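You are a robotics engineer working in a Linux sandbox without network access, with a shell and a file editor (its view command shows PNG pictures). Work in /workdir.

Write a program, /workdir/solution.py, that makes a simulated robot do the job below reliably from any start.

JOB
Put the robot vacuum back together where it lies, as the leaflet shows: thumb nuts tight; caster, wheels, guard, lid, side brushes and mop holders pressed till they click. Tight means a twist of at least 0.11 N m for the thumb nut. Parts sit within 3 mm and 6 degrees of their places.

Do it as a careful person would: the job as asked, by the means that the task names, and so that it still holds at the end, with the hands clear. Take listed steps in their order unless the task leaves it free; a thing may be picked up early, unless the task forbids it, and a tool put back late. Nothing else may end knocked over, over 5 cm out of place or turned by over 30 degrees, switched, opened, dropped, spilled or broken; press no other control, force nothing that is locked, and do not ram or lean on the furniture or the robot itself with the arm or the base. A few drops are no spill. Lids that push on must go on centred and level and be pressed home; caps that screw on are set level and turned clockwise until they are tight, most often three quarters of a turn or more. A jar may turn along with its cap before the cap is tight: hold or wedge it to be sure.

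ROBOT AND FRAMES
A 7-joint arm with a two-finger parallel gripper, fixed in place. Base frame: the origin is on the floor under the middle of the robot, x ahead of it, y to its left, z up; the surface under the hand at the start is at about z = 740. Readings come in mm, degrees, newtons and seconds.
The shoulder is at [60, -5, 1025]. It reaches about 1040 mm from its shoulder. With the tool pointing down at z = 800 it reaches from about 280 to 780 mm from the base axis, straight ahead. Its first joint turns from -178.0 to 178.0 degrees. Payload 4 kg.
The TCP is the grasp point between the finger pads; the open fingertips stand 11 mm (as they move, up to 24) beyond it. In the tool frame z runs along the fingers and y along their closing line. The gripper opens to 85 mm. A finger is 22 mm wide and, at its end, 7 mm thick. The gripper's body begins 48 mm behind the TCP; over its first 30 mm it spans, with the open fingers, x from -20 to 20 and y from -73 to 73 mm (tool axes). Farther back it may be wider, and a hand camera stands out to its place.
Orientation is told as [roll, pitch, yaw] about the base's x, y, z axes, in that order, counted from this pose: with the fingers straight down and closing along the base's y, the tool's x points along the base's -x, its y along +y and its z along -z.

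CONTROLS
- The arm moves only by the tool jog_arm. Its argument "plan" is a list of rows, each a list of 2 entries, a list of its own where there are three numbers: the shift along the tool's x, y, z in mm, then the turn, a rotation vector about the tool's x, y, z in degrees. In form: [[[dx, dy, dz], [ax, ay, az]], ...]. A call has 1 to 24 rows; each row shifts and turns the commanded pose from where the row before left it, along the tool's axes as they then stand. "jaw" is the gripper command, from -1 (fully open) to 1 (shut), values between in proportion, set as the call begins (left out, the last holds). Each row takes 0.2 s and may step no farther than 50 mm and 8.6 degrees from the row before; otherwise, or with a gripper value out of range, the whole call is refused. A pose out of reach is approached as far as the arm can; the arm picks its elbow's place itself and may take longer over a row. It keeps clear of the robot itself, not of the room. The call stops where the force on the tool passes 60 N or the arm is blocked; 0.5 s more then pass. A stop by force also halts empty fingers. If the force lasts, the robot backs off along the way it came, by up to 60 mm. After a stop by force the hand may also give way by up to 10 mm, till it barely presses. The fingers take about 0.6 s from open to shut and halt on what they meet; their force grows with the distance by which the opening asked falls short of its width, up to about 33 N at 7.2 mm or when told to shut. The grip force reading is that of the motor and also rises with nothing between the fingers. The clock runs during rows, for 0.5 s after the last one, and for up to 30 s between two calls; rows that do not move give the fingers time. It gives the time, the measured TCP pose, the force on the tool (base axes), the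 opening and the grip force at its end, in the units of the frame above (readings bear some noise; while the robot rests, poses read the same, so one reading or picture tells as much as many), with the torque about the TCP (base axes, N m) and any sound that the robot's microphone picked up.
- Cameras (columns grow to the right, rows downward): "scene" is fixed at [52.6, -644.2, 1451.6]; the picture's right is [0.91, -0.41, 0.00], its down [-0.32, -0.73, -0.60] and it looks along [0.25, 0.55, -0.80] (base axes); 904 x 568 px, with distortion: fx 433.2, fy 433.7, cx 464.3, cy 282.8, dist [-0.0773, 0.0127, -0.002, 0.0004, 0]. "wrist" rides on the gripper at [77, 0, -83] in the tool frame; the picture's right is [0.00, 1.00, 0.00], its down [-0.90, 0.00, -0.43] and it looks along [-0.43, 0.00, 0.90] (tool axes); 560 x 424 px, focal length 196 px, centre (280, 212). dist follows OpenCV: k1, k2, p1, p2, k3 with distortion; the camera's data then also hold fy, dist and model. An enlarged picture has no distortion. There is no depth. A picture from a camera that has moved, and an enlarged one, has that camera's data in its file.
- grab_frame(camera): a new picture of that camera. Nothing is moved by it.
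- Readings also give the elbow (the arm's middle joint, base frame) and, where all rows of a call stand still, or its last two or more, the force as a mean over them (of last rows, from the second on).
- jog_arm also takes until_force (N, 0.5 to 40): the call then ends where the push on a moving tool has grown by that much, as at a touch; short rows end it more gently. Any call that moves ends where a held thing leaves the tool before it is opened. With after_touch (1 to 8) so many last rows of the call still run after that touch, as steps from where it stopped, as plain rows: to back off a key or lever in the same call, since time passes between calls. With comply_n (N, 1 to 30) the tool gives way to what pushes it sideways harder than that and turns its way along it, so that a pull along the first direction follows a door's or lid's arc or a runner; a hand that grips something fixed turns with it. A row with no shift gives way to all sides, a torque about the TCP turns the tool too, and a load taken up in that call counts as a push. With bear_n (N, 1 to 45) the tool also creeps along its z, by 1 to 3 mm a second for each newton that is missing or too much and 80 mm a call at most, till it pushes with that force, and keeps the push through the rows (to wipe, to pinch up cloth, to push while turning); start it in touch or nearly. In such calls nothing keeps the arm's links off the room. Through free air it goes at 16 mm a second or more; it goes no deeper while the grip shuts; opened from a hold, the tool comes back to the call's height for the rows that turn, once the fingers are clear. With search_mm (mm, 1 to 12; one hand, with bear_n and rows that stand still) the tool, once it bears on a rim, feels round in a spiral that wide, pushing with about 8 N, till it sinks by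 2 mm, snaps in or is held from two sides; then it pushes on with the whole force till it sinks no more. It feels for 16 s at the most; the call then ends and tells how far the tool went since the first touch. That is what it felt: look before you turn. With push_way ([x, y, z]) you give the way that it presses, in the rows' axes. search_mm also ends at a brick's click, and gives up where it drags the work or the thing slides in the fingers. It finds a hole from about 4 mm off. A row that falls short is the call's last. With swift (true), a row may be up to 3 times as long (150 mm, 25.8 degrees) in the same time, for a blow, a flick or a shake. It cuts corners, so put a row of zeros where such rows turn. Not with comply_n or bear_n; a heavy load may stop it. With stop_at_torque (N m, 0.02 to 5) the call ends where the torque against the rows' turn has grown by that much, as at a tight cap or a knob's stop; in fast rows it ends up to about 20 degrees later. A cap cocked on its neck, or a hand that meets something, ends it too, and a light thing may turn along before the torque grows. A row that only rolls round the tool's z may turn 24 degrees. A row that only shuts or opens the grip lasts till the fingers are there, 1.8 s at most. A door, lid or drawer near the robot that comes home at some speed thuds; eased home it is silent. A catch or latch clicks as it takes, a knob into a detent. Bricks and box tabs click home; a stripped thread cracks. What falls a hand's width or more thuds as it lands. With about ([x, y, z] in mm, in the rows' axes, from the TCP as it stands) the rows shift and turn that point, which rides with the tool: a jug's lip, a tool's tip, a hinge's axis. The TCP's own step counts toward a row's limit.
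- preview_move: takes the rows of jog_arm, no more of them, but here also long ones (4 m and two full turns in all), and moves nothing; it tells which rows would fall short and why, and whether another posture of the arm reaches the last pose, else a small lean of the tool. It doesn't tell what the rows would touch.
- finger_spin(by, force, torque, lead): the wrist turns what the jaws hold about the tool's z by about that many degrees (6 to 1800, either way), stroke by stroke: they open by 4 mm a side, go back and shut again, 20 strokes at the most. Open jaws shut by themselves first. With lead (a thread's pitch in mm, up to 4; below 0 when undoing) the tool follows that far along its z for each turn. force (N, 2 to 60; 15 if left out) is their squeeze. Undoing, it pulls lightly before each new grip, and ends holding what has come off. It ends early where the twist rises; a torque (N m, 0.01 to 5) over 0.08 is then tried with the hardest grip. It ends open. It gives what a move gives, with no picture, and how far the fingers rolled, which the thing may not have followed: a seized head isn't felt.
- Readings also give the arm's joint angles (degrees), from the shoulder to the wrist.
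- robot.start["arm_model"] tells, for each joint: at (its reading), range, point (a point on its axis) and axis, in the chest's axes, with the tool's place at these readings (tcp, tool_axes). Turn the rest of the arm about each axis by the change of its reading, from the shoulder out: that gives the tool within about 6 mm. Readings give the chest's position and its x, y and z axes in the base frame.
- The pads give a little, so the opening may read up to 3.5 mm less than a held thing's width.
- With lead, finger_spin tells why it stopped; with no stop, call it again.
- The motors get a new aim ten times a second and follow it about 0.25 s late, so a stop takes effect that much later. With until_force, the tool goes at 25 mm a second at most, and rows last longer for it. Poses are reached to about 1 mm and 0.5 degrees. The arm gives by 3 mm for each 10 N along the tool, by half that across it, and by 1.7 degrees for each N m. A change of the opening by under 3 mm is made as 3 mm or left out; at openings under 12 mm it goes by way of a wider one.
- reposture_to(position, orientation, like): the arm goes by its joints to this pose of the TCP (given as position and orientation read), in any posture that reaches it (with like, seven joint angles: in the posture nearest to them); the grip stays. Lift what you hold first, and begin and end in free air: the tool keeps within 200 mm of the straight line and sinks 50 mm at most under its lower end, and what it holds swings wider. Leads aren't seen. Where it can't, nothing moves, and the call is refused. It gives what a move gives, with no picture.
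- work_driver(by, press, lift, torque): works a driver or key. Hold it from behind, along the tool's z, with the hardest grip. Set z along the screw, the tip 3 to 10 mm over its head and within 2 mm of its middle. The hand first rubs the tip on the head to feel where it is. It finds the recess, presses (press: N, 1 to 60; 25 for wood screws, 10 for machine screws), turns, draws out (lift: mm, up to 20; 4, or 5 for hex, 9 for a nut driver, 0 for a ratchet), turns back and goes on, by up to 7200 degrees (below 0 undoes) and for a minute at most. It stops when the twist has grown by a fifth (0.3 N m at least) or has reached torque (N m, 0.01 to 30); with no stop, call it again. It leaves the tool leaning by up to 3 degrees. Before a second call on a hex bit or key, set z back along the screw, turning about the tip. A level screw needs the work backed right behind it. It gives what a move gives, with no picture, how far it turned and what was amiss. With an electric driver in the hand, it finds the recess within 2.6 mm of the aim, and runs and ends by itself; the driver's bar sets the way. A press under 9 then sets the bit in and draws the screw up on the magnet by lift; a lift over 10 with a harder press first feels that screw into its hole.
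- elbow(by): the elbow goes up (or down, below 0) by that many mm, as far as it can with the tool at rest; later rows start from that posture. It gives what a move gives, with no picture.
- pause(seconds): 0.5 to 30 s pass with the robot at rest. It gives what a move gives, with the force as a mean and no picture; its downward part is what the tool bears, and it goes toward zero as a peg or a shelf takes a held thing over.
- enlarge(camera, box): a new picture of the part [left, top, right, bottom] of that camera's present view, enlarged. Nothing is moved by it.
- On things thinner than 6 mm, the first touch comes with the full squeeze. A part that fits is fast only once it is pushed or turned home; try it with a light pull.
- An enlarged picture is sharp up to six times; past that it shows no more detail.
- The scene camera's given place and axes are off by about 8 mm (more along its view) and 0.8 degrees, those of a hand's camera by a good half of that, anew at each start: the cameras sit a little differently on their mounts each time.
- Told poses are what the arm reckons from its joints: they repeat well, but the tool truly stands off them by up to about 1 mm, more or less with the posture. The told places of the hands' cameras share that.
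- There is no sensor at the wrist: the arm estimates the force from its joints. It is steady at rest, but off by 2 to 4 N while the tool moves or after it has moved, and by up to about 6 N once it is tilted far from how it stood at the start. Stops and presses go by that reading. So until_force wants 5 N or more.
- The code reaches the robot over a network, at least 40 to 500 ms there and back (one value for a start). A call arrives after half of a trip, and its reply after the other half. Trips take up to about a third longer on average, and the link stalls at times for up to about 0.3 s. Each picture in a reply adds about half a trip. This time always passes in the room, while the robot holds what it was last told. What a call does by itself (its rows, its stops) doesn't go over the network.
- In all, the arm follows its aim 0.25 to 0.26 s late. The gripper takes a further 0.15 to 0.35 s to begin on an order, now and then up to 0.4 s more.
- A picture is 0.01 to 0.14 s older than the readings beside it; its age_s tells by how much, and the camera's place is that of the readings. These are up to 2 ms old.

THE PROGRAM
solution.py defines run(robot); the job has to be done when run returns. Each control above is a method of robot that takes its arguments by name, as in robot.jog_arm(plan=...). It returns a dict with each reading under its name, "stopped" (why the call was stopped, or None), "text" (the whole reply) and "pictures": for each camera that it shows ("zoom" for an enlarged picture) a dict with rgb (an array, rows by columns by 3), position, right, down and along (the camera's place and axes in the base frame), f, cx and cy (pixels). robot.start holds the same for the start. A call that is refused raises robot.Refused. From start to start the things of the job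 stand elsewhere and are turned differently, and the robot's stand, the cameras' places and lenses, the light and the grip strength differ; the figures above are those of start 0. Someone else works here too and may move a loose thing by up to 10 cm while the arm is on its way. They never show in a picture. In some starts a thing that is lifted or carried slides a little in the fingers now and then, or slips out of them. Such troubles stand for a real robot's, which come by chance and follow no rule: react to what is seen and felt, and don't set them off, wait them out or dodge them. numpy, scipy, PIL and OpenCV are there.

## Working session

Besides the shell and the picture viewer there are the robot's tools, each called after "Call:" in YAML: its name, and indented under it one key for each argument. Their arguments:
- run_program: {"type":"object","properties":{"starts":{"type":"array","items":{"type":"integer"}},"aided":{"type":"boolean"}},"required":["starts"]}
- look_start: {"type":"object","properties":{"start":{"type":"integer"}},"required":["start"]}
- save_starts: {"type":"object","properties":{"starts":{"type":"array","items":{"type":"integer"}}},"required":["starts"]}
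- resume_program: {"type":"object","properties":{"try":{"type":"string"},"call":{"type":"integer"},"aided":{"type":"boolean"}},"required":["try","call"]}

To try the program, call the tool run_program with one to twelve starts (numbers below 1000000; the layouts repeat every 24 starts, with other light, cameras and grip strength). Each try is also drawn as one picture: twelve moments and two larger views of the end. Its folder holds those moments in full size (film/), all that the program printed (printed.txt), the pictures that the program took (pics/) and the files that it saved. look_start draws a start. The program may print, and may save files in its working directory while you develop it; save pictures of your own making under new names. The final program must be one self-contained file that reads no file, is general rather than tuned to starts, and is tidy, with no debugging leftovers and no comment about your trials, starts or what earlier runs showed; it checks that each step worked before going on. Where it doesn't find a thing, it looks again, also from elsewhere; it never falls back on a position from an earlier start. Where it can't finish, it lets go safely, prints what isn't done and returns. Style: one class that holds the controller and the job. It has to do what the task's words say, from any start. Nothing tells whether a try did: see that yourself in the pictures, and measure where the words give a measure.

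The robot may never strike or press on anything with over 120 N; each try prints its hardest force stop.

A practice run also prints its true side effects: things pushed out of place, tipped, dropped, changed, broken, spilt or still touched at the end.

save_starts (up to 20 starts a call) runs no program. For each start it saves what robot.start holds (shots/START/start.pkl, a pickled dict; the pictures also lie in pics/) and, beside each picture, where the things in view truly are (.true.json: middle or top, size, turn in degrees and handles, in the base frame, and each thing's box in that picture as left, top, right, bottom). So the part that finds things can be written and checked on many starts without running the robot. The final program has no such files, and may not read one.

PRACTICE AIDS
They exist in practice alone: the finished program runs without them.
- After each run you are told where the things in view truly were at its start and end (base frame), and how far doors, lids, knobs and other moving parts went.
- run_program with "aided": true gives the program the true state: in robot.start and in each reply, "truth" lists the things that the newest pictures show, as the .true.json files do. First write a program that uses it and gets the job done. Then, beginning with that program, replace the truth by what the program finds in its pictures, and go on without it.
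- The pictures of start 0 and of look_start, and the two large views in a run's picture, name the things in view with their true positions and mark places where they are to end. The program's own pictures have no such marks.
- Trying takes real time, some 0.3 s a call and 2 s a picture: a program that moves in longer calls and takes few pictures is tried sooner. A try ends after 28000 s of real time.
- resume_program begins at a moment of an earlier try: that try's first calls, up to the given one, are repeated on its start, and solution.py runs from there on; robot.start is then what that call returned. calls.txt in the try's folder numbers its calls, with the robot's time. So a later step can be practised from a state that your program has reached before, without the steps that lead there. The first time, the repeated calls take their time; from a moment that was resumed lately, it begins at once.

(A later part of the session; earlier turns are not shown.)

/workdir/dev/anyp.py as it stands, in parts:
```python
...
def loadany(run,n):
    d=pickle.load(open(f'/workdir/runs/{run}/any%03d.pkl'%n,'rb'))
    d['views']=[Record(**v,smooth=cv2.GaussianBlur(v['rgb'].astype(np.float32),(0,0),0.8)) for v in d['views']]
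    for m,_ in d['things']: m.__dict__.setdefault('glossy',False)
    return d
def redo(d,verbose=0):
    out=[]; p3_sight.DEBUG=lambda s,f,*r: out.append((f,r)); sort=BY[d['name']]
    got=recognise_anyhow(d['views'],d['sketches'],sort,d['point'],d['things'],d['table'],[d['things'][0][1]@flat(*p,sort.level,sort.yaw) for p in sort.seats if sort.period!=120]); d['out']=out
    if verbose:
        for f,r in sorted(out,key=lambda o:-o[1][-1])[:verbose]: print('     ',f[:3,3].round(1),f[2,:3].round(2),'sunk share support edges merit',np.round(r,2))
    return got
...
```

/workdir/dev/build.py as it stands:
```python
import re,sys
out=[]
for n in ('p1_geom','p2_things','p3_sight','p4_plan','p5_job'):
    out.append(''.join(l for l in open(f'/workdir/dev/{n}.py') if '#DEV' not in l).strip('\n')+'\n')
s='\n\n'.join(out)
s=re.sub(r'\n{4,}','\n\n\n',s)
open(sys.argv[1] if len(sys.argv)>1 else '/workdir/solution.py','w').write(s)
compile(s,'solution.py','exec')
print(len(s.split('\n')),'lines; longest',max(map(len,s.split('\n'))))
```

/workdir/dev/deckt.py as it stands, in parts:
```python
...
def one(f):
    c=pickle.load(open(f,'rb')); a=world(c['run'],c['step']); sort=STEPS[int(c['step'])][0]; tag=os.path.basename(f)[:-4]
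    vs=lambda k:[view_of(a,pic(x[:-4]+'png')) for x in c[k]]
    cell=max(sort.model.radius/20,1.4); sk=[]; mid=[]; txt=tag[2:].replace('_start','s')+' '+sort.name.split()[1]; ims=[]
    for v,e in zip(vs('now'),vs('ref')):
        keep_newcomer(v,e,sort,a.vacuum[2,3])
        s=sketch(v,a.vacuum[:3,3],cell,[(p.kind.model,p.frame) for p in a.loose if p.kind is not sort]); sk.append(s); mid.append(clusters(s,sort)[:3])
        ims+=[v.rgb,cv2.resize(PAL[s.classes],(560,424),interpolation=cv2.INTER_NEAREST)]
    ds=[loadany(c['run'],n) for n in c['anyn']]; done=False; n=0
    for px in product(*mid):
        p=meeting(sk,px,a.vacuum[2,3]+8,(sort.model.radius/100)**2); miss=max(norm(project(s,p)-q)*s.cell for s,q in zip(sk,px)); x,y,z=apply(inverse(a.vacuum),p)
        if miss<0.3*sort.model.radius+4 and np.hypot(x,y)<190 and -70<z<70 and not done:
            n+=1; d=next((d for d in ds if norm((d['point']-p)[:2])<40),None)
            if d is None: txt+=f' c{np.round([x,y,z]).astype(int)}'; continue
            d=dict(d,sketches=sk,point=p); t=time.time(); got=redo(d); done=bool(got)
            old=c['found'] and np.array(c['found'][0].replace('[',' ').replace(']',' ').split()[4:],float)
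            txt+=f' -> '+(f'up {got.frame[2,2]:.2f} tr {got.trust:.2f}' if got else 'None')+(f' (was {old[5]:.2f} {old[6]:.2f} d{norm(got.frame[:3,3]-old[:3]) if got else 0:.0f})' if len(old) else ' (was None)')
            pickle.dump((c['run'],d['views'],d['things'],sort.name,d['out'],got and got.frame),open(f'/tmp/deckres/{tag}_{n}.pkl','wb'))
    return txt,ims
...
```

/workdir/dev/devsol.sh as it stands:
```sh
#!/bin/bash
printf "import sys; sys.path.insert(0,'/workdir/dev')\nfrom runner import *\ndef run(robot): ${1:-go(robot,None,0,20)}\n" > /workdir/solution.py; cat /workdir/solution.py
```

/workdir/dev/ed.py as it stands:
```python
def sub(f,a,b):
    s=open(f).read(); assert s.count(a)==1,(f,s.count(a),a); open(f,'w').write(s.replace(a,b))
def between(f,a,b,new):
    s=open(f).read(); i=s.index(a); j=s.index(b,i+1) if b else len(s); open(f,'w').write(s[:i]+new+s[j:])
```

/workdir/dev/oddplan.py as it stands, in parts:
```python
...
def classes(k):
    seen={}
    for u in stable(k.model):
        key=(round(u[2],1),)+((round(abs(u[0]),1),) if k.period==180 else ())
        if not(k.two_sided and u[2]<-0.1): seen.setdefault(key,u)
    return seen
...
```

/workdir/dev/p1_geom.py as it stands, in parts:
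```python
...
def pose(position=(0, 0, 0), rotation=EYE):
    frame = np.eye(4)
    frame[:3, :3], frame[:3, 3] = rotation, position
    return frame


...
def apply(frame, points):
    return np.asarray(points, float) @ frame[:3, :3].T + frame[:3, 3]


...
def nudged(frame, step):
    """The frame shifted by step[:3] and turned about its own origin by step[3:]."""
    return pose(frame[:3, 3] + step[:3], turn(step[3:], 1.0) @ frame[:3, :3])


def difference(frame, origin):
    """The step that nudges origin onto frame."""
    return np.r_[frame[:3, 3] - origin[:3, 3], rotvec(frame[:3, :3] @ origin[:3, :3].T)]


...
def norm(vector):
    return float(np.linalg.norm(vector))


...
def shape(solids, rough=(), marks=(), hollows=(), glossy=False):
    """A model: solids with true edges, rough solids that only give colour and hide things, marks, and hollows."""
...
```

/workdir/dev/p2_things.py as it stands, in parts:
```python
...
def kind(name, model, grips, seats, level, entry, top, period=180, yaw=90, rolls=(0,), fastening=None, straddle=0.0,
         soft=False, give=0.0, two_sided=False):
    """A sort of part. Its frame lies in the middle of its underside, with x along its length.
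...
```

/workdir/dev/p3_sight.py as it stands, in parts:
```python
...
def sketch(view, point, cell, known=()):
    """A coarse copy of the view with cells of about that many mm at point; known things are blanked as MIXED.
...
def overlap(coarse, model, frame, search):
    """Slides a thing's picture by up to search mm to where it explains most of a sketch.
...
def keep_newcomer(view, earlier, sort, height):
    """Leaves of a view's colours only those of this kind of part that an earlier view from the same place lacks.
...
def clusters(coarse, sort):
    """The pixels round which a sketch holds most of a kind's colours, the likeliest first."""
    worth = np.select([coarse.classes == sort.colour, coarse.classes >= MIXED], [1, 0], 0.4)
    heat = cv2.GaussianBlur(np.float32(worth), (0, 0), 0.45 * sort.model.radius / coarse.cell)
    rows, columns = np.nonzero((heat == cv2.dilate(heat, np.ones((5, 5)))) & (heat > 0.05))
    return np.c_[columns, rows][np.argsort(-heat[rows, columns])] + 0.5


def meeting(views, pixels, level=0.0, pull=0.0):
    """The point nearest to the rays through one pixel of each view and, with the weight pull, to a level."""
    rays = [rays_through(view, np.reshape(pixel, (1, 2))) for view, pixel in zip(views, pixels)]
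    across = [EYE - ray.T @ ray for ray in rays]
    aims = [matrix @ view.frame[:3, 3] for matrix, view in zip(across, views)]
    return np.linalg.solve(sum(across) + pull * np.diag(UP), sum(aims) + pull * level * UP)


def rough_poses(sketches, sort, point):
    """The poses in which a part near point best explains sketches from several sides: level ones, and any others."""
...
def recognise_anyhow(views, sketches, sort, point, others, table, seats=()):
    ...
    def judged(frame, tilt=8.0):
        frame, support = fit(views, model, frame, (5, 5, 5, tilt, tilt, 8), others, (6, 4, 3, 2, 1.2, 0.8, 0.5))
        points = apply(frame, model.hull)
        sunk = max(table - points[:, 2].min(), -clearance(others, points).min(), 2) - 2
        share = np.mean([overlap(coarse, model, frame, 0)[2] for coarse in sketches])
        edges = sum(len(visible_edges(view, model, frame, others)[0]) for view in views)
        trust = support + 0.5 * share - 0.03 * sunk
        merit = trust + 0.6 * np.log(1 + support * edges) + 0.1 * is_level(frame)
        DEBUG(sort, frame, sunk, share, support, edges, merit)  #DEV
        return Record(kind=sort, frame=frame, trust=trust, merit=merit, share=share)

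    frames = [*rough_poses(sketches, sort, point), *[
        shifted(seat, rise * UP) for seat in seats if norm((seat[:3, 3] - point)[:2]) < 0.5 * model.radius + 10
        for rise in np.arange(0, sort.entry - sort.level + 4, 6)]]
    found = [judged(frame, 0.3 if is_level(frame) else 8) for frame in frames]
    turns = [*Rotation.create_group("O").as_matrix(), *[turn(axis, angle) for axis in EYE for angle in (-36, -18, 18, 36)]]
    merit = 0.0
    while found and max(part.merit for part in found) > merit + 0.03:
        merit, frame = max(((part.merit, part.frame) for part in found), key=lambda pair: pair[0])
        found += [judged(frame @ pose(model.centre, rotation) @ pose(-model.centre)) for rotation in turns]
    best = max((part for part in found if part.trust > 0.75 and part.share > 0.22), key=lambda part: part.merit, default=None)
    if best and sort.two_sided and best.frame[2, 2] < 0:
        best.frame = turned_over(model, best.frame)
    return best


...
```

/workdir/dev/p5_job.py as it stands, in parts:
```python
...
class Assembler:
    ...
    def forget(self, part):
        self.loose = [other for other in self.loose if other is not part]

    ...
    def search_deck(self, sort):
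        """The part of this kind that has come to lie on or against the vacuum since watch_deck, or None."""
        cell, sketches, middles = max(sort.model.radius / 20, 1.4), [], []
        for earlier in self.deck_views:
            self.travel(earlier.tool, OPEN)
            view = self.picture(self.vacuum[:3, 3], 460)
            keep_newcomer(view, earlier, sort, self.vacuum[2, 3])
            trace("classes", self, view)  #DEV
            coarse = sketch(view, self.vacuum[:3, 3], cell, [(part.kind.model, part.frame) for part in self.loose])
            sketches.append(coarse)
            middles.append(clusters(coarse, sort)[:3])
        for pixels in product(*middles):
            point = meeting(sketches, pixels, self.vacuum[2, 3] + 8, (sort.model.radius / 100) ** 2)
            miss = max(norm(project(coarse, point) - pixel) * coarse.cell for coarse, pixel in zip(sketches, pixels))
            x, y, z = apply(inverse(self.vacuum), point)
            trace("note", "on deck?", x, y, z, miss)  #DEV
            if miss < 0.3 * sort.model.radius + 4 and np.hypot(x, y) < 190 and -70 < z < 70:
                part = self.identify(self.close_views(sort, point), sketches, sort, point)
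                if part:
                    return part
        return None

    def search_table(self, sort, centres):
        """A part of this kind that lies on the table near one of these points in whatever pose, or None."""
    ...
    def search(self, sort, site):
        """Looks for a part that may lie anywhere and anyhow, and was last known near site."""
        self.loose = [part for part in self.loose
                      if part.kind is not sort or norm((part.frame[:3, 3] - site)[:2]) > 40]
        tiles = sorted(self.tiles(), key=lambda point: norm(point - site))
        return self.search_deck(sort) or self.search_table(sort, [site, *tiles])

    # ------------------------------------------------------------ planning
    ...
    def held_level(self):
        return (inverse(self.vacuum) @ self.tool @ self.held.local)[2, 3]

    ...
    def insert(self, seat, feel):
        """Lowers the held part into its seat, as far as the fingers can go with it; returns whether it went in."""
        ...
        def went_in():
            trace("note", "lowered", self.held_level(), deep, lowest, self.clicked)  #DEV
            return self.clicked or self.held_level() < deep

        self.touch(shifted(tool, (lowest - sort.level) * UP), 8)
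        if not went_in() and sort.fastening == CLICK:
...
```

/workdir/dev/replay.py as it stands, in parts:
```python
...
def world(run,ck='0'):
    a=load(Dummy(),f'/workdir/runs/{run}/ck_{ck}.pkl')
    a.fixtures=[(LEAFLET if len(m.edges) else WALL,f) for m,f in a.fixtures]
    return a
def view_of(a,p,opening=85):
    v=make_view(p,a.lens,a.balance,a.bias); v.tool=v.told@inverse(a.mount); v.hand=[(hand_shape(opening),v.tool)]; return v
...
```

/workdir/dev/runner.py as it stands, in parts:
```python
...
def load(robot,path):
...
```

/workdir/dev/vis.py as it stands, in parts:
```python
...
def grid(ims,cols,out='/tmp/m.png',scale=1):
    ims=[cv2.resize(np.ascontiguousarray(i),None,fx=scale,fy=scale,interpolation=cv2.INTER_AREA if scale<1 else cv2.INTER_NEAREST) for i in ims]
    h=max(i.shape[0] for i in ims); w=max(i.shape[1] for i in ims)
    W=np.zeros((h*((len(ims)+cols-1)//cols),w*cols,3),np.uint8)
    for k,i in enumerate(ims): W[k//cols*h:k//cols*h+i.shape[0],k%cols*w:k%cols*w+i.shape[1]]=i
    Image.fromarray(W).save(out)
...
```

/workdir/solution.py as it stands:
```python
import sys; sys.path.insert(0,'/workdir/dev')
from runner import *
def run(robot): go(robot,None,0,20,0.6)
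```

```bash
cd /workdir/dev; cat > /tmp/t.py <<'E'
import sys; sys.path.insert(0,'/workdir/dev')
from anyp import *
f=glob.glob('/tmp/deck/*start19_1_0*')[0]
c=pickle.load(open(f,'rb')); a=world(c['run'],c['step']); sort=STEPS[int(c['step'])][0]
print(c['found'])
vs=lambda k:[view_of(a,pic(x[:-4]+'png')) for x in c[k]]
cell=max(sort.model.radius/20,1.4); sk=[]; mid=[]; ims=[]
for v,e in zip(vs('now'),vs('ref')):
    keep_newcomer(v,e,sort,a.vacuum[2,3])
    s=sketch(v,a.vacuum[:3,3],cell,[(p.kind.model,p.frame) for p in a.loose if p.kind is not sort]); sk.append(s); mid.append(clusters(s,sort)[:3]); print(mid[-1],s.cell,s.classes.shape)
    x,y=(mid[-1][0]*560/s.classes.shape[1]).astype(int); y=max(y,50)
    ims+=[cv2.resize(i[y-45:y+45,x-60:x+60],(560,424),interpolation=cv2.INTER_NEAREST) for i in (e.rgb,v.rgb,cv2.resize(PAL[s.classes],(560,424),interpolation=cv2.INTER_NEAREST))]
p=meeting(sk,[m[0] for m in mid]); print(p)
for fr in rough_poses(sk,sort,p): print(apply(fr,sort.model.middle).round(1),fr[:3,2].round(2),np.round([overlap(s,sort.model,fr,0)[2] for s in sk],2))
d=loadany(c['run'],c['anyn'][0]); g=redo(d); print(apply(g.frame,sort.model.middle),g.frame[:3,2],[overlap(s,sort.model,g.frame,0)[2] for s in sk])
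grid(ims,3,scale=0.6)
E
cd /tmp; python /tmp/t.py
```

```text
['## found ball caster [650.18 18.76 802.64] [0.78 0.03 0.63] 1.27']
[[288.5  67.5]
 [339.5 233.5]
 [118.5 151.5]] 1.0856363495839632 (424, 560)
[[282.5  65.5]
 [437.5 131.5]
 [266.5 180.5]] 1.084578898174595 (424, 560)
[657.33  18.71 815.73]
[659.1  18.3 817.3] [-0.81  0.56  0.16] [0.81 0.8 ]
[659.6  18.  815.7] [-0.77  0.61  0.19] [0.83 0.79]
[660.4  19.3 814.1] [-0.81 -0.59  0.07] [0.85 0.81]
[659.1  18.3 817.3] [-0.81  0.57  0.14] [0.81 0.8 ]
[656.   18.2 823.4] [-0.4  -0.58 -0.71] [0.8  0.78]
[660.4  19.3 814.1] [-0.78 -0.62  0.1 ] [0.84 0.82]
[658.6  17.9 818.8] [-0.6   0.65 -0.47] [0.8  0.79]
[658.7  17.4 817.3] [-0.78  0.54  0.3 ] [0.83 0.8 ]
[655.   18.3 816.1] [0.18 0.   0.98] [0.82 0.83]
[653.6  18.1 807.2] [-0.38  0.   -0.92] [0.8 0.8]
[653.3  17.2 830.5] [ 0.69 -0.65 -0.32] [0.7  0.68]
[655.3  17.5 812.7] [0.31 0.7  0.64] [0.79 0.78]
[659.5  18.1 811.1] [ 0.81  0.   -0.59] [0.8 0.8]
[659.7  19.5 812.7] [-0.65 -0.68  0.34] [0.82 0.83]
[658.1  19.8 810.3] [ 0.24 -0.76  0.6 ] [0.81 0.81]
[657.5  18.9 810.1] [ 0.31 -0.69  0.65] [0.82 0.82]
[656.7  19.  810. ] [ 0.43 -0.68  0.59] [0.82 0.79]
[658.3  18.1 818.7] [-0.51  0.59 -0.63] [0.75 0.79]
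[658.2  18.9 820.8] [-0.55 -0.61 -0.58] [0.8  0.81]
[658.6  17.8 818.9] [-0.86  0.22  0.45] [0.82 0.84]
[656.   17.3 814.2] [0.1  0.75 0.66] [0.82 0.78]
[657.5  18.9 810.1] [ 0.24 -0.69  0.68] [0.83 0.83]
[656.1  16.8 812.6] [0.18 0.71 0.68] [0.82 0.79]
[656.9  16.8 812.6] [-0.49  0.73  0.48] [0.83 0.78]
[656.7  20.  818.7] [-0.5   0.14 -0.85] [0.77 0.77]
[654.6  17.9 817.5] [0. 0. 1.] [0.85 0.86]
[655.1  17.7 808.2] [ 0.  0. -1.] [0.82 0.85]
[659.9  18.9 815.7] [-0.92  0.38  0.  ] [0.82 0.82]
[665.7   18.95 815.25] [0.78 0.01 0.63] [0.6333212923508196, 0.6180909308326965]
```

View /tmp/m.png

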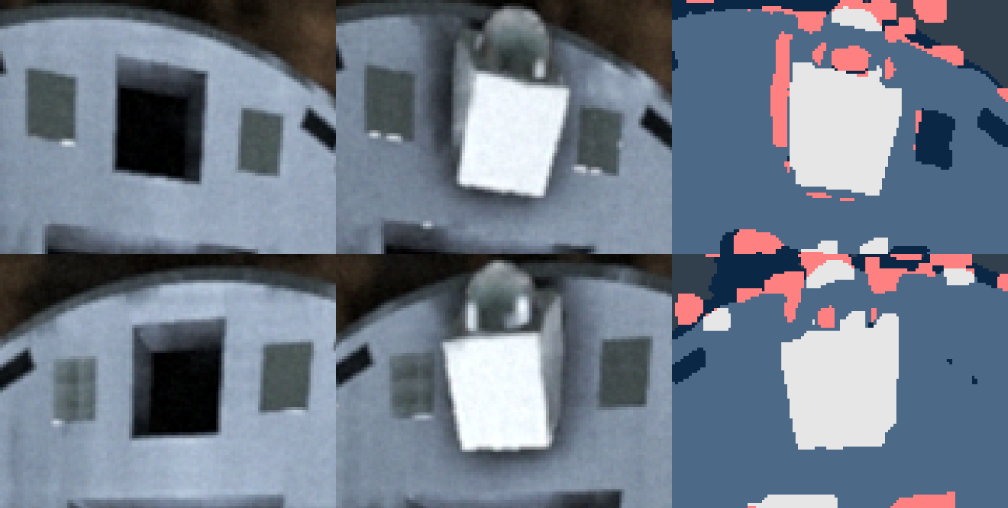

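```bash
cd /workdir/dev; python - <<'E'
from ed import *
between('p3_sight.py','''    turns = [*Rotation.create_group("O")''','''    if best and sort.two_sided''','''    dice = np.random.default_rng(0)
    for throws in (0, 60, 0, 60, 0, 60, 0):
        best = max(found, key=lambda part: part.merit, default=None)
        if best is None or throws and best.support > 0.7:
            break
        centre = best.frame @ pose(model.centre)
        starts = [nudged(centre, step) for step in dice.normal(0, (5, 5, 5, 30, 30, 30), (throws, 6))]
        starts = starts or [centre @ pose(rotation=rotation) for rotation in Rotation.create_group("O").as_matrix()]
        found += [judged(start @ pose(-model.centre)) for start in starts]
    best = max((part for part in found if part.trust > 0.75), key=lambda part: part.merit, default=None)
''')
sub('p3_sight.py',"merit=merit, share=share)","merit=merit, support=support)")
sub('p5_job.py',"miss < 0.3 * sort.model.radius + 4","miss < 0.4 * sort.model.radius + 3")
sub('deckt.py',"miss<0.3*sort.model.radius+4","miss<0.4*sort.model.radius+3")
sub('p5_job.py','''        return self.search_deck(sort) or self.search_table(sort, [site, *tiles])
''','''        on_deck = self.search_deck(sort)
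        if on_deck and on_deck.trust > 1.05:
            return on_deck
        on_table = self.search_table(sort, [site, *tiles])
        if on_table:
            self.forget(on_deck)
        return on_table or on_deck
''')
sub('p5_job.py','''            return self.clicked or self.held_level() < deep

''','''            astride = norm(difference(self.tool, tool)[:2]) < 6
            return self.clicked or astride and self.held_level() < deep

''')
E
time OMP_NUM_THREADS=1 python deckt.py start19_1_0 start19_9 start21_7 start22_14 start21_13 start23_19 start19_4 start6_4_2; grep -n "astride" -B8 -A22 p5_job.py | head -60
```

```text
2s21_7_0 guard c[16 64 -2]
2s19_1_0 caster -> up 0.63 tr 1.14 (was 0.63 1.27 d0)
2s19_4_0 nut -> None (was None)
2s19_9_0 filter -> up 0.75 tr 0.79 (was 0.83 0.76 d18)
2s19_9_1 filter -> up 0.64 tr 0.78 (was None)
2s21_13_0 brush -> up 1.00 tr 0.88 (was None)
2s22_14_0 wheel -> None (was None)
2s23_19_0 pad -> None (was None)
2s6_4_2 nut -> None (was None) -> None (was None)
706-        """Lowers the held part into its seat, as far as the fingers can go with it; returns whether it went in."""
707-        sort, tool = self.held.kind, self.align(seat)
708-        tips = apply(inverse(self.held.local), [(x, 0, fingertip(self.opening)) for x in (-11, 11)])
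709-        lowest = max(sort.level - 12, min(sort.entry, 0) + 1 - tips[:, 2].min())
710-        deep = max(sort.entry - (2.3 if sort.fastening == THREAD else 4), sort.level + 1.8, lowest + 1)
711-
712-        def went_in():
713-            trace("note", "lowered", self.held_level(), deep, lowest, self.clicked)  #DEV
714:            astride = norm(difference(self.tool, tool)[:2]) < 6
715:            return self.clicked or astride and self.held_level() < deep
716-
717-        self.touch(shifted(tool, (lowest - sort.level) * UP), 8)
718-        if not went_in() and sort.fastening == CLICK:
719-            self.touch(shifted(self.aim, -16 * UP), 20)
720-        elif self.held_level() < deep:
721-            return True
722-        if not went_in() and feel and sort.entry >= 0:
723-            self.send([self.aim] * 3, bear_n=6 if sort.soft else 12, search_mm=3)
724-            self.aim = self.tool
725-            trace("note", "searched", self.held_level(), self.state.get("the tool went since the first touch"), (self.state["stopped"] or "")[18:60])  #DEV
726-            self.touch(shifted(self.aim, -10 * UP if self.held_level() > lowest + 1 else -UP), 8)
727-        if went_in() or self.touch(shifted(self.aim, (sort.entry + 14 - self.held_level()) * UP), 12, 3):
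728-            return True
729-        self.aim = self.tool
730-        return False
731-
732-    def tighten(self, part):
733-        """Runs the nut between the fingers down its stud; returns whether it came tight."""
734-        self.held, stud, start = None, (self.vacuum @ part.seat)[:3, 3], self.aim
735-        for degrees in (360, *[720] * 6):
736-            self.take_in(self.robot.finger_spin(by=degrees, force=20, torque=TWIST, lead=PITCH))
737-            self.aim, reason = self.tool, self.state["stopped"] or ""
real	1m41.911s
user	2m48.963s
sys	0m0.370s
```

```bash
cd /workdir; python dev/build.py; python -m pyflakes solution.py 2>&1 | head
```

```text
1966 lines; longest 136
python3.13: No module named pyflakes
```

Call:
run_program:
  starts: [41,42]

```text
start 41: the program ran to its end; ended at 1769 s after 998 calls; force stops 2, the hardest at 62 N; side effects: none; picture: runs/023_start41/film.png
truly, at the start (base frame, mm): robot vacuum middle [514.0, -75.0, 780.0], turned -90.0 degrees; battery pack middle [553.0, 151.0, 755.0], turned 12.0 degrees; battery cover middle [651.0, 453.0, 747.0], turned 170.0 degrees; brush roller middle [360.0, 213.0, 754.0], turned -94.0 degrees; water cartridge middle [375.0, -436.0, 756.0], turned 22.0 degrees; dust cassette middle [375.0, -316.0, 760.0], turned -85.0 degrees; foam filter middle [708.0, -417.0, 746.0], turned -124.0 degrees; pleated filter middle [470.0, -413.0, 747.0], turned -103.0 degrees; mop pad middle [702.0, -298.0, 747.0], turned -67.0 degrees; mop pad middle [834.0, -614.0, 747.0], turned -97.0 degrees; thumb nut middle [434.0, 489.0, 746.0], turned -64.0 degrees; thumb nut middle [648.0, 370.0, 746.0], turned 165.0 degrees; ball caster middle [636.0, 140.0, 755.0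], turned -81.0 degrees; drive wheel middle [759.0, 167.0, 758.0], turned -95.0 degrees; drive wheel middle [551.0, 323.0, 758.0], turned -127.0 degrees; roller guard middle [441.0, 235.0, 748.0], turned -85.0 degrees
truly, at the end (base frame, mm): robot vacuum middle [514.0, -75.0, 780.0], turned -90.0 degrees; battery cover middle [595.0, -75.0, 813.0], turned 90.0 degrees; brush roller middle [514.0, -75.0, 793.0], turned 90.0 degrees; water cartridge middle [457.0, -75.0, 800.0], turned 90.0 degrees; dust cassette middle [406.0, -75.0, 786.0], turned -90.0 degrees; mop pad middle [427.0, 18.0, 817.0], turned -36.0 degrees; mop pad middle [429.0, -168.0, 817.0], turned 9.0 degrees; thumb nut middle [594.0, -23.0, 816.0], turned -127.0 degrees; thumb nut middle [595.0, -125.0, 816.0], turned 109.0 degrees; ball caster middle [646.0, -74.0, 807.0], turned -89.0 degrees; drive wheel middle [513.0, 52.0, 807.0], turned 90.0 degrees; drive wheel middle [515.0, -202.0, 807.0], turned -90.0 degrees; roller guard middle [514.0, -75.0, 810.0], turned 90.0 degrees; side brush middle [616.0, 28.0, 814.0], turned -30.0 degrees; side brush middle [618.0, -184.0, 814.0], turned -29.0 degrees; cassette lid middle [406.0, -75.0, 812.0], turned -89.0 degrees
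The vacuum is assembled.

start 42: the program ran to its end; ended at 1960 s after 1033 calls; force stops 2, the hardest at 65 N; side effects: none; picture: runs/023_start42/film.png
truly, at the start (base frame, mm): robot vacuum middle [405.0, -125.0, 780.0], turned -90.0 degrees; battery pack middle [507.0, 105.0, 755.0], turned -97.0 degrees; battery cover middle [422.0, 374.0, 747.0], turned -18.0 degrees; brush roller middle [291.0, 181.0, 754.0], turned -89.0 degrees; water cartridge middle [682.0, -379.0, 756.0], turned -178.0 degrees; dust cassette middle [265.0, -551.0, 760.0], turned -108.0 degrees; foam filter middle [332.0, -679.0, 746.0], turned 88.0 degrees; pleated filter middle [363.0, -531.0, 747.0], turned 53.0 degrees; mop pad middle [574.0, -381.0, 747.0], turned 40.0 degrees; mop pad middle [561.0, -524.0, 747.0], turned -2.0 degrees; thumb nut middle [587.0, 181.0, 746.0], turned 157.0 degrees; thumb nut middle [242.0, 301.0, 746.0], turned 125.0 degrees; ball caster middle [279.0, 400.0, 755.0], turned 58.0 degrees; drive wheel middle [484.0, 224.0, 758.0], turned -164.0 degrees; drive wheel middle [694.0, 223.0, 758.0], turned -168.0 degrees; roller guard middle [378.0, 178.0, 748.0], turned 96.0 degrees
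truly, at the end (base frame, mm): robot vacuum middle [405.0, -125.0, 780.0], turned -90.0 degrees; battery cover middle [486.0, -126.0, 813.0], turned -90.0 degrees; brush roller middle [405.0, -125.0, 793.0], turned 90.0 degrees; water cartridge middle [347.0, -124.0, 800.0], turned 90.0 degrees; dust cassette middle [296.0, -125.0, 786.0], turned -90.0 degrees; mop pad middle [318.0, -32.0, 817.0], turned 70.0 degrees; mop pad middle [318.0, -218.0, 817.0], turned -19.0 degrees; thumb nut middle [485.0, -177.0, 816.0], turned 111.0 degrees; thumb nut middle [485.0, -75.0, 816.0], turned 31.0 degrees; ball caster middle [537.0, -126.0, 807.0], turned 90.0 degrees; drive wheel middle [405.0, 2.0, 807.0], turned -90.0 degrees; drive wheel middle [404.0, -252.0, 807.0], turned -90.0 degrees; roller guard middle [405.0, -125.0, 810.0], turned -90.0 degrees; side brush middle [493.0, -236.0, 814.0], turned -150.0 degrees; side brush middle [508.0, -24.0, 814.0], turned -31.0 degrees; cassette lid middle [296.0, -125.0, 812.0], turned -91.0 degrees
The vacuum is assembled.
```

```bash
cd /workdir; ls runs | tail -3; ls runs/023_start41 | head; ls runs/023_start41/film; head -c 300 solution.py; wc -l solution.py
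```

```text
022_start6
023_start41
023_start42
calls.txt
film
film.png
pics
printed.txt
solution.py
00_0s.png
01_39s.png
02_107s.png
03_153s.png
04_247s.png
05_342s.png
06_575s.png
07_871s.png
08_1075s.png
09_1257s.png
10_1547s.png
11_1769s.png
"""Reassembles the robot vacuum in the order of its leaflet.

Every thing is a small model of boxes and rods. Colours in the wrist camera say roughly where
a thing is, its edges say exactly where. The same fit calibrates the camera on the vacuum,
measures how a part sits in the fingers and checks it1965 solution.py
```

View /workdir/runs/023_start41/film.png

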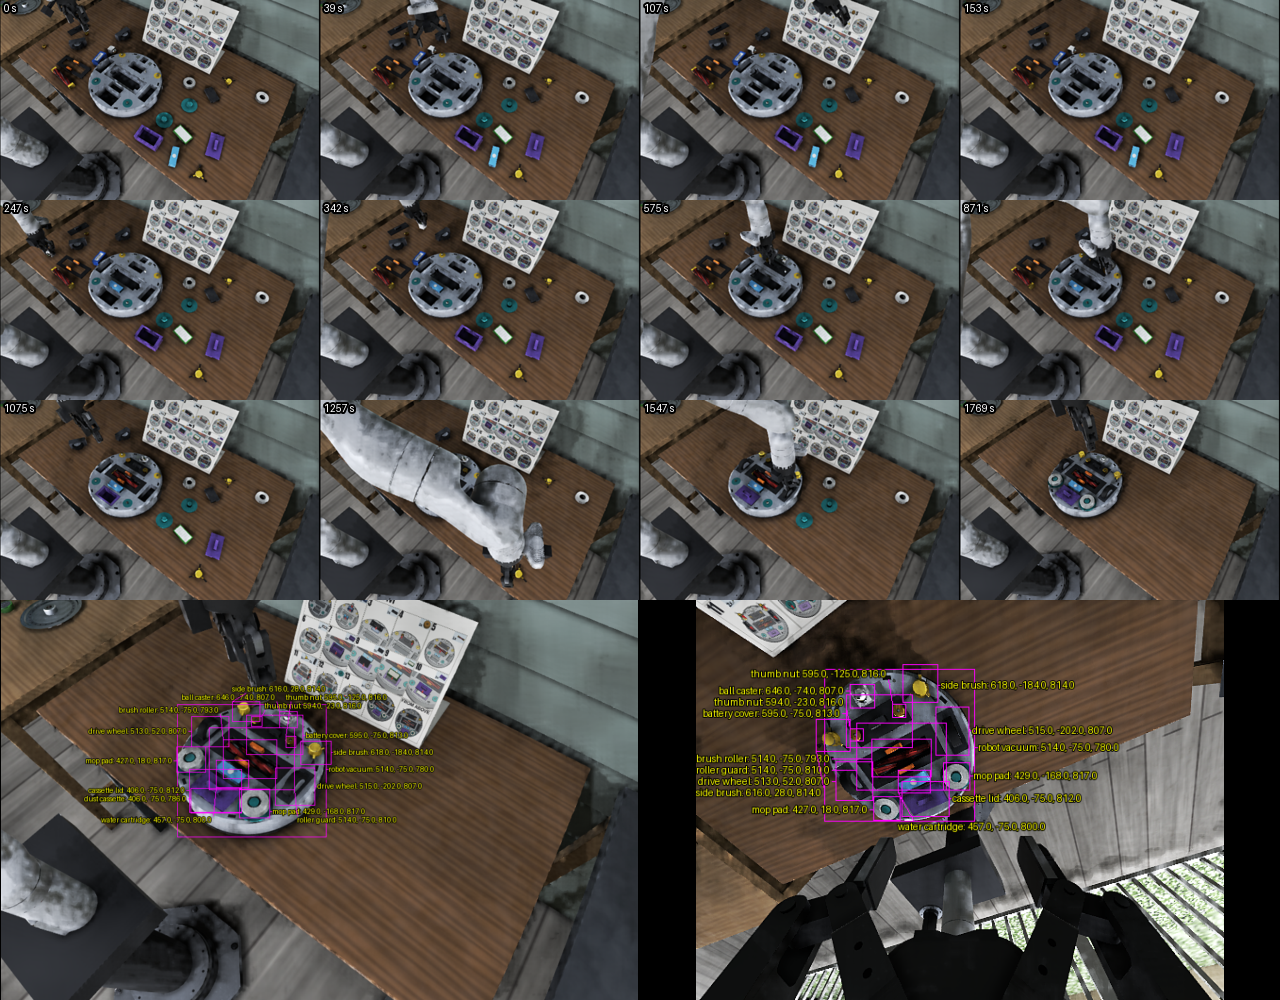

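```bash
cd /workdir; sed -n 400,404p runs/023_start41/calls.txt | cut -c1-260; cp solution.py dev/old/solution_023.py; dev/devsol.sh "go(robot,None,0,20,0.6)"
```

```text
400 921.8 s jog_arm
401 923.5 s reposture_to
402 924.8 s jog_arm
403 928.2 s jog_arm
404 929.2 s jog_arm
import sys; sys.path.insert(0,'/workdir/dev')
from runner import *
def run(robot): go(robot,None,0,20,0.6)
```

Call:
run_program:
  starts: [49,50,51,53,58,59]
  aided: true

```text
start 49: the program ran to its end; ended at 3361 s after 1936 calls; force stops 0; side effects: rv roller on the floor; picture: runs/024_start49/film.png
truly, at the start (base frame, mm): robot vacuum middle [580.0, 20.0, 780.0], turned -90.0 degrees; battery pack middle [559.0, 572.0, 755.0], turned -107.0 degrees; battery cover middle [622.0, 421.0, 747.0], turned -87.0 degrees; brush roller middle [405.0, 401.0, 754.0], turned 82.0 degrees; water cartridge middle [424.0, -466.0, 756.0], turned 0.0 degrees; dust cassette middle [435.0, -214.0, 760.0], turned -95.0 degrees; foam filter middle [525.0, -240.0, 746.0], turned -1.0 degrees; pleated filter middle [424.0, -351.0, 747.0], turned 105.0 degrees; mop pad middle [725.0, -217.0, 747.0], turned -62.0 degrees; mop pad middle [816.0, -305.0, 747.0], turned -77.0 degrees; thumb nut middle [866.0, 364.0, 746.0], turned -133.0 degrees; thumb nut middle [482.0, 464.0, 746.0], turned 66.0 degrees; ball caster middle [656.0, 282.0, 755.0], turned -3.0 degrees; drive wheel middle [742.0, 255.0, 758.0], turned -7.0 degrees; drive wheel middle [802.0, 462.0, 758.0], turned -41.0 degrees; roller guard middle [496.0, 318.0, 748.0], turned -97.0 degrees
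truly, at the end (base frame, mm): robot vacuum middle [581.0, 20.0, 780.0], turned -90.0 degrees; battery cover middle [662.0, 19.0, 813.0], turned -90.0 degrees; brush roller middle [-177.0, 225.0, 37.0], turned 83.0 degrees; water cartridge middle [523.0, 20.0, 800.0], turned 90.0 degrees; dust cassette middle [472.0, 20.0, 786.0], turned 90.0 degrees; mop pad middle [494.0, 113.0, 817.0], turned -36.0 degrees; mop pad middle [494.0, -73.0, 817.0], turned 50.0 degrees; thumb nut middle [661.0, -31.0, 816.0], turned 75.0 degrees; thumb nut middle [661.0, 71.0, 816.0], turned 11.0 degrees; ball caster middle [713.0, 20.0, 807.0], turned -90.0 degrees; drive wheel middle [581.0, 147.0, 807.0], turned 90.0 degrees; drive wheel middle [581.0, -107.0, 807.0], turned -90.0 degrees; roller guard middle [581.0, 20.0, 810.0], turned -90.0 degrees; side brush middle [677.0, -78.0, 814.0], turned 90.0 degrees; side brush middle [670.0, 122.0, 814.0], turned -150.0 degrees; cassette lid middle [472.0, 20.0, 812.0], turned 90.0 degrees
6 brush roller it is not to be seen

start 50: the program ran to its end; ended at 4895 s after 2074 calls; force stops 0; side effects: rv bin on the floor; picture: runs/024_start50/film.png
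truly, at the start (base frame, mm): robot vacuum middle [470.0, -28.0, 780.0], turned -93.0 degrees; battery pack middle [564.0, 261.0, 755.0], turned -170.0 degrees; battery cover middle [728.0, 259.0, 747.0], turned -99.0 degrees; brush roller middle [326.0, 303.0, 754.0], turned -93.0 degrees; water cartridge middle [420.0, -445.0, 756.0], turned -170.0 degrees; dust cassette middle [330.0, -279.0, 760.0], turned -86.0 degrees; foam filter middle [406.0, -262.0, 746.0], turned -101.0 degrees; pleated filter middle [421.0, -367.0, 747.0], turned -91.0 degrees; mop pad middle [534.0, -404.0, 747.0], turned 146.0 degrees; mop pad middle [658.0, -369.0, 747.0], turned -61.0 degrees; thumb nut middle [486.0, 303.0, 746.0], turned 101.0 degrees; thumb nut middle [521.0, 195.0, 746.0], turned -126.0 degrees; ball caster middle [428.0, 485.0, 755.0], turned -142.0 degrees; drive wheel middle [532.0, 389.0, 758.0], turned 93.0 degrees; drive wheel middle [718.0, 405.0, 758.0], turned -60.0 degrees; roller guard middle [412.0, 271.0, 748.0], turned -86.0 degrees
truly, at the end (base frame, mm): robot vacuum middle [470.0, -28.0, 780.0], turned -93.0 degrees; battery cover middle [551.0, -33.0, 813.0], turned -93.0 degrees; brush roller middle [471.0, -28.0, 793.0], turned 87.0 degrees; water cartridge middle [412.0, -26.0, 800.0], turned -93.0 degrees; foam filter middle [362.0, -22.0, 772.0], turned -93.0 degrees; pleated filter middle [421.0, -367.0, 747.0], turned -91.0 degrees; mop pad middle [534.0, -404.0, 747.0], turned 146.0 degrees; mop pad middle [658.0, -369.0, 747.0], turned -61.0 degrees; thumb nut middle [548.0, -83.0, 816.0], turned 55.0 degrees; thumb nut middle [553.0, 19.0, 816.0], turned -174.0 degrees; ball caster middle [602.0, -35.0, 807.0], turned 87.0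 degrees; drive wheel middle [532.0, 390.0, 758.0], turned 93.0 degrees; drive wheel middle [718.0, 405.0, 758.0], turned -60.0 degrees; roller guard middle [470.0, -28.0, 810.0], turned 87.0 degrees; side brush middle [657.0, -479.0, 748.0], turned -145.0 degrees; side brush middle [675.0, -262.0, 748.0], turned -25.0 degrees
8 dust cassette it is not to be seen
9 foam filter it no longer lies where it was seen

start 51: the program ran to its end; ended at 3040 s after 1627 calls; force stops 2, the hardest at 66 N; side effects: none; picture: runs/024_start51/film.png
truly, at the start (base frame, mm): robot vacuum middle [406.0, -36.0, 780.0], turned -90.0 degrees; battery pack middle [359.0, 473.0, 755.0], turned 26.0 degrees; battery cover middle [512.0, 363.0, 747.0], turned -71.0 degrees; brush roller middle [245.0, 270.0, 754.0], turned -88.0 degrees; water cartridge middle [389.0, -493.0, 756.0], turned 55.0 degrees; dust cassette middle [275.0, -280.0, 760.0], turned -68.0 degrees; foam filter middle [374.0, -259.0, 746.0], turned -82.0 degrees; pleated filter middle [373.0, -376.0, 747.0], turned -64.0 degrees; mop pad middle [483.0, -354.0, 747.0], turned -109.0 degrees; mop pad middle [583.0, -293.0, 747.0], turned 68.0 degrees; thumb nut middle [608.0, 437.0, 746.0], turned 103.0 degrees; thumb nut middle [283.0, 490.0, 746.0], turned -20.0 degrees; ball caster middle [429.0, 222.0, 755.0], turned -124.0 degrees; drive wheel middle [635.0, 250.0, 758.0], turned -81.0 degrees; drive wheel middle [510.0, 229.0, 758.0], turned 166.0 degrees; roller guard middle [330.0, 244.0, 748.0], turned -96.0 degrees
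truly, at the end (base frame, mm): robot vacuum middle [406.0, -36.0, 780.0], turned -90.0 degrees; battery cover middle [486.0, -36.0, 813.0], turned -89.0 degrees; brush roller middle [406.0, -36.0, 793.0], turned 90.0 degrees; water cartridge middle [348.0, -36.0, 800.0], turned 90.0 degrees; dust cassette middle [297.0, -36.0, 786.0], turned -89.0 degrees; mop pad middle [319.0, 57.0, 817.0], turned -57.0 degrees; mop pad middle [320.0, -130.0, 817.0], turned 68.0 degrees; thumb nut middle [485.0, 16.0, 816.0], turned 71.0 degrees; thumb nut middle [486.0, -86.0, 816.0], turned -110.0 degrees; ball caster middle [538.0, -35.0, 807.0], turned -90.0 degrees; drive wheel middle [407.0, -163.0, 807.0], turned -90.0 degrees; drive wheel middle [405.0, 91.0, 807.0], turned -90.0 degrees; roller guard middle [406.0, -36.0, 810.0], turned 90.0 degrees; side brush middle [501.0, 79.0, 814.0], turned 90.0 degrees; side brush middle [502.0, -133.0, 814.0], turned 91.0 degrees; cassette lid middle [297.0, -36.0, 812.0], turned 90.0 degrees

start 53: the program ran to its end; ended at 3500 s after 1531 calls; force stops 2, the hardest at 62 N; side effects: none; picture: runs/024_start53/film.png
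truly, at the start (base frame, mm): robot vacuum middle [467.0, -77.0, 780.0], turned -90.0 degrees; battery pack middle [636.0, 217.0, 755.0], turned -178.0 degrees; battery cover middle [444.0, 350.0, 747.0], turned -91.0 degrees; brush roller middle [258.0, 189.0, 754.0], turned -99.0 degrees; water cartridge middle [640.0, -561.0, 756.0], turned -85.0 degrees; dust cassette middle [273.0, -333.0, 760.0], turned 162.0 degrees; foam filter middle [392.0, -323.0, 746.0], turned -77.0 degrees; pleated filter middle [564.0, -428.0, 747.0], turned -89.0 degrees; mop pad middle [589.0, -327.0, 747.0], turned 124.0 degrees; mop pad middle [551.0, -538.0, 747.0], turned 62.0 degrees; thumb nut middle [429.0, 141.0, 746.0], turned -136.0 degrees; thumb nut middle [353.0, 378.0, 746.0], turned 164.0 degrees; ball caster middle [477.0, 472.0, 755.0], turned -150.0 degrees; drive wheel middle [516.0, 174.0, 758.0], turned 51.0 degrees; drive wheel middle [548.0, 364.0, 758.0], turned 17.0 degrees; roller guard middle [357.0, 220.0, 748.0], turned -91.0 degrees
truly, at the end (base frame, mm): robot vacuum middle [467.0, -77.0, 780.0], turned -90.0 degrees; battery cover middle [548.0, -77.0, 813.0], turned -90.0 degrees; brush roller middle [467.0, -78.0, 793.0], turned 90.0 degrees; water cartridge middle [409.0, -78.0, 800.0], turned -89.0 degrees; dust cassette middle [358.0, -78.0, 786.0], turned -89.0 degrees; mop pad middle [380.0, 16.0, 817.0], turned 154.0 degrees; mop pad middle [381.0, -171.0, 817.0], turned 93.0 degrees; thumb nut middle [547.0, -26.0, 816.0], turned -167.0 degrees; thumb nut middle [547.0, -128.0, 816.0], turned 90.0 degrees; ball caster middle [599.0, -77.0, 807.0], turned -1.0 degrees; drive wheel middle [468.0, -204.0, 807.0], turned 90.0 degrees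; drive wheel middle [466.0, 50.0, 807.0], turned 91.0 degrees; roller guard middle [467.0, -77.0, 810.0], turned 90.0 degrees; side brush middle [562.0, 37.0, 814.0], turned 90.0 degrees; side brush middle [571.0, -187.0, 814.0], turned -30.0 degrees; cassette lid middle [358.0, -78.0, 812.0], turned 91.0 degrees

start 58: the program ran to its end; ended at 2851 s after 1404 calls; force stops 0; side effects: none; picture: runs/024_start58/film.png
truly, at the start (base frame, mm): robot vacuum middle [477.0, -176.0, 780.0], turned -89.0 degrees; battery pack middle [715.0, 208.0, 755.0], turned -30.0 degrees; battery cover middle [605.0, 337.0, 747.0], turned 114.0 degrees; brush roller middle [315.0, 100.0, 754.0], turned -88.0 degrees; water cartridge middle [510.0, -671.0, 756.0], turned 101.0 degrees; dust cassette middle [327.0, -400.0, 760.0], turned -14.0 degrees; foam filter middle [441.0, -429.0, 746.0], turned -81.0 degrees; pleated filter middle [423.0, -556.0, 747.0], turned -88.0 degrees; mop pad middle [626.0, -402.0, 747.0], turned -92.0 degrees; mop pad middle [665.0, -488.0, 747.0], turned -110.0 degrees; thumb nut middle [269.0, 11.0, 746.0], turned -26.0 degrees; thumb nut middle [370.0, 321.0, 746.0], turned -119.0 degrees; ball caster middle [307.0, 237.0, 760.0], turned -61.0 degrees; drive wheel middle [653.0, 65.0, 758.0], turned -162.0 degrees; drive wheel middle [577.0, 187.0, 758.0], turned 124.0 degrees; roller guard middle [434.0, 114.0, 748.0], turned -84.0 degrees
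truly, at the end (base frame, mm): robot vacuum middle [477.0, -176.0, 780.0], turned -89.0 degrees; battery cover middle [558.0, -175.0, 813.0], turned 91.0 degrees; brush roller middle [477.0, -176.0, 793.0], turned 91.0 degrees; water cartridge middle [419.0, -177.0, 800.0], turned -89.0 degrees; dust cassette middle [369.0, -179.0, 786.0], turned -89.0 degrees; mop pad middle [392.0, -271.0, 817.0], turned -97.0 degrees; mop pad middle [388.0, -84.0, 817.0], turned -94.0 degrees; thumb nut middle [558.0, -225.0, 816.0], turned -77.0 degrees; thumb nut middle [556.0, -123.0, 816.0], turned 122.0 degrees; ball caster middle [609.0, -173.0, 807.0], turned -89.0 degrees; drive wheel middle [474.0, -49.0, 807.0], turned 91.0 degrees; drive wheel middle [480.0, -303.0, 807.0], turned 91.0 degrees; roller guard middle [477.0, -176.0, 810.0], turned 91.0 degrees; side brush middle [578.0, -70.0, 814.0], turned -18.0 degrees; side brush middle [582.0, -283.0, 814.0], turned -26.0 degrees; cassette lid middle [369.0, -179.0, 812.0], turned -89.0 degrees

start 59: the program ran to its end; ended at 2562 s after 1238 calls; force stops 1, the hardest at 64 N; side effects: none; picture: runs/024_start59/film.png
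truly, at the start (base frame, mm): robot vacuum middle [421.0, -37.0, 780.0], turned -89.0 degrees; battery pack middle [656.0, 344.0, 755.0], turned -98.0 degrees; battery cover middle [460.0, 236.0, 747.0], turned 77.0 degrees; brush roller middle [257.0, 317.0, 754.0], turned -93.0 degrees; water cartridge middle [574.0, -538.0, 756.0], turned 69.0 degrees; dust cassette middle [281.0, -291.0, 760.0], turned 55.0 degrees; foam filter middle [380.0, -273.0, 746.0], turned -85.0 degrees; pleated filter middle [338.0, -587.0, 747.0], turned 1.0 degrees; mop pad middle [710.0, -305.0, 747.0], turned 99.0 degrees; mop pad middle [615.0, -391.0, 747.0], turned 155.0 degrees; thumb nut middle [724.0, 320.0, 746.0], turned -43.0 degrees; thumb nut middle [569.0, 298.0, 746.0], turned -96.0 degrees; ball caster middle [293.0, 499.0, 755.0], turned -75.0 degrees; drive wheel middle [572.0, 193.0, 758.0], turned -61.0 degrees; drive wheel middle [392.0, 493.0, 758.0], turned -58.0 degrees; roller guard middle [347.0, 299.0, 748.0], turned -85.0 degrees
truly, at the end (base frame, mm): robot vacuum middle [421.0, -37.0, 780.0], turned -89.0 degrees; battery cover middle [502.0, -36.0, 813.0], turned 91.0 degrees; brush roller middle [422.0, -37.0, 793.0], turned 91.0 degrees; water cartridge middle [364.0, -38.0, 800.0], turned 91.0 degrees; dust cassette middle [313.0, -39.0, 786.0], turned 91.0 degrees; mop pad middle [337.0, -132.0, 817.0], turned 129.0 degrees; mop pad middle [333.0, 55.0, 817.0], turned -158.0 degrees; thumb nut middle [501.0, 15.0, 816.0], turned -96.0 degrees; thumb nut middle [502.0, -87.0, 816.0], turned 70.0 degrees; ball caster middle [553.0, -35.0, 807.0], turned 1.0 degrees; drive wheel middle [419.0, 90.0, 807.0], turned -89.0 degrees; drive wheel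 middle [424.0, -164.0, 807.0], turned 91.0 degrees; roller guard middle [421.0, -37.0, 810.0], turned 91.0 degrees; side brush middle [510.0, 65.0, 814.0], turned -137.0 degrees; side brush middle [526.0, -145.0, 814.0], turned -27.0 degrees; cassette lid middle [313.0, -39.0, 812.0], turned -89.0 degrees
```

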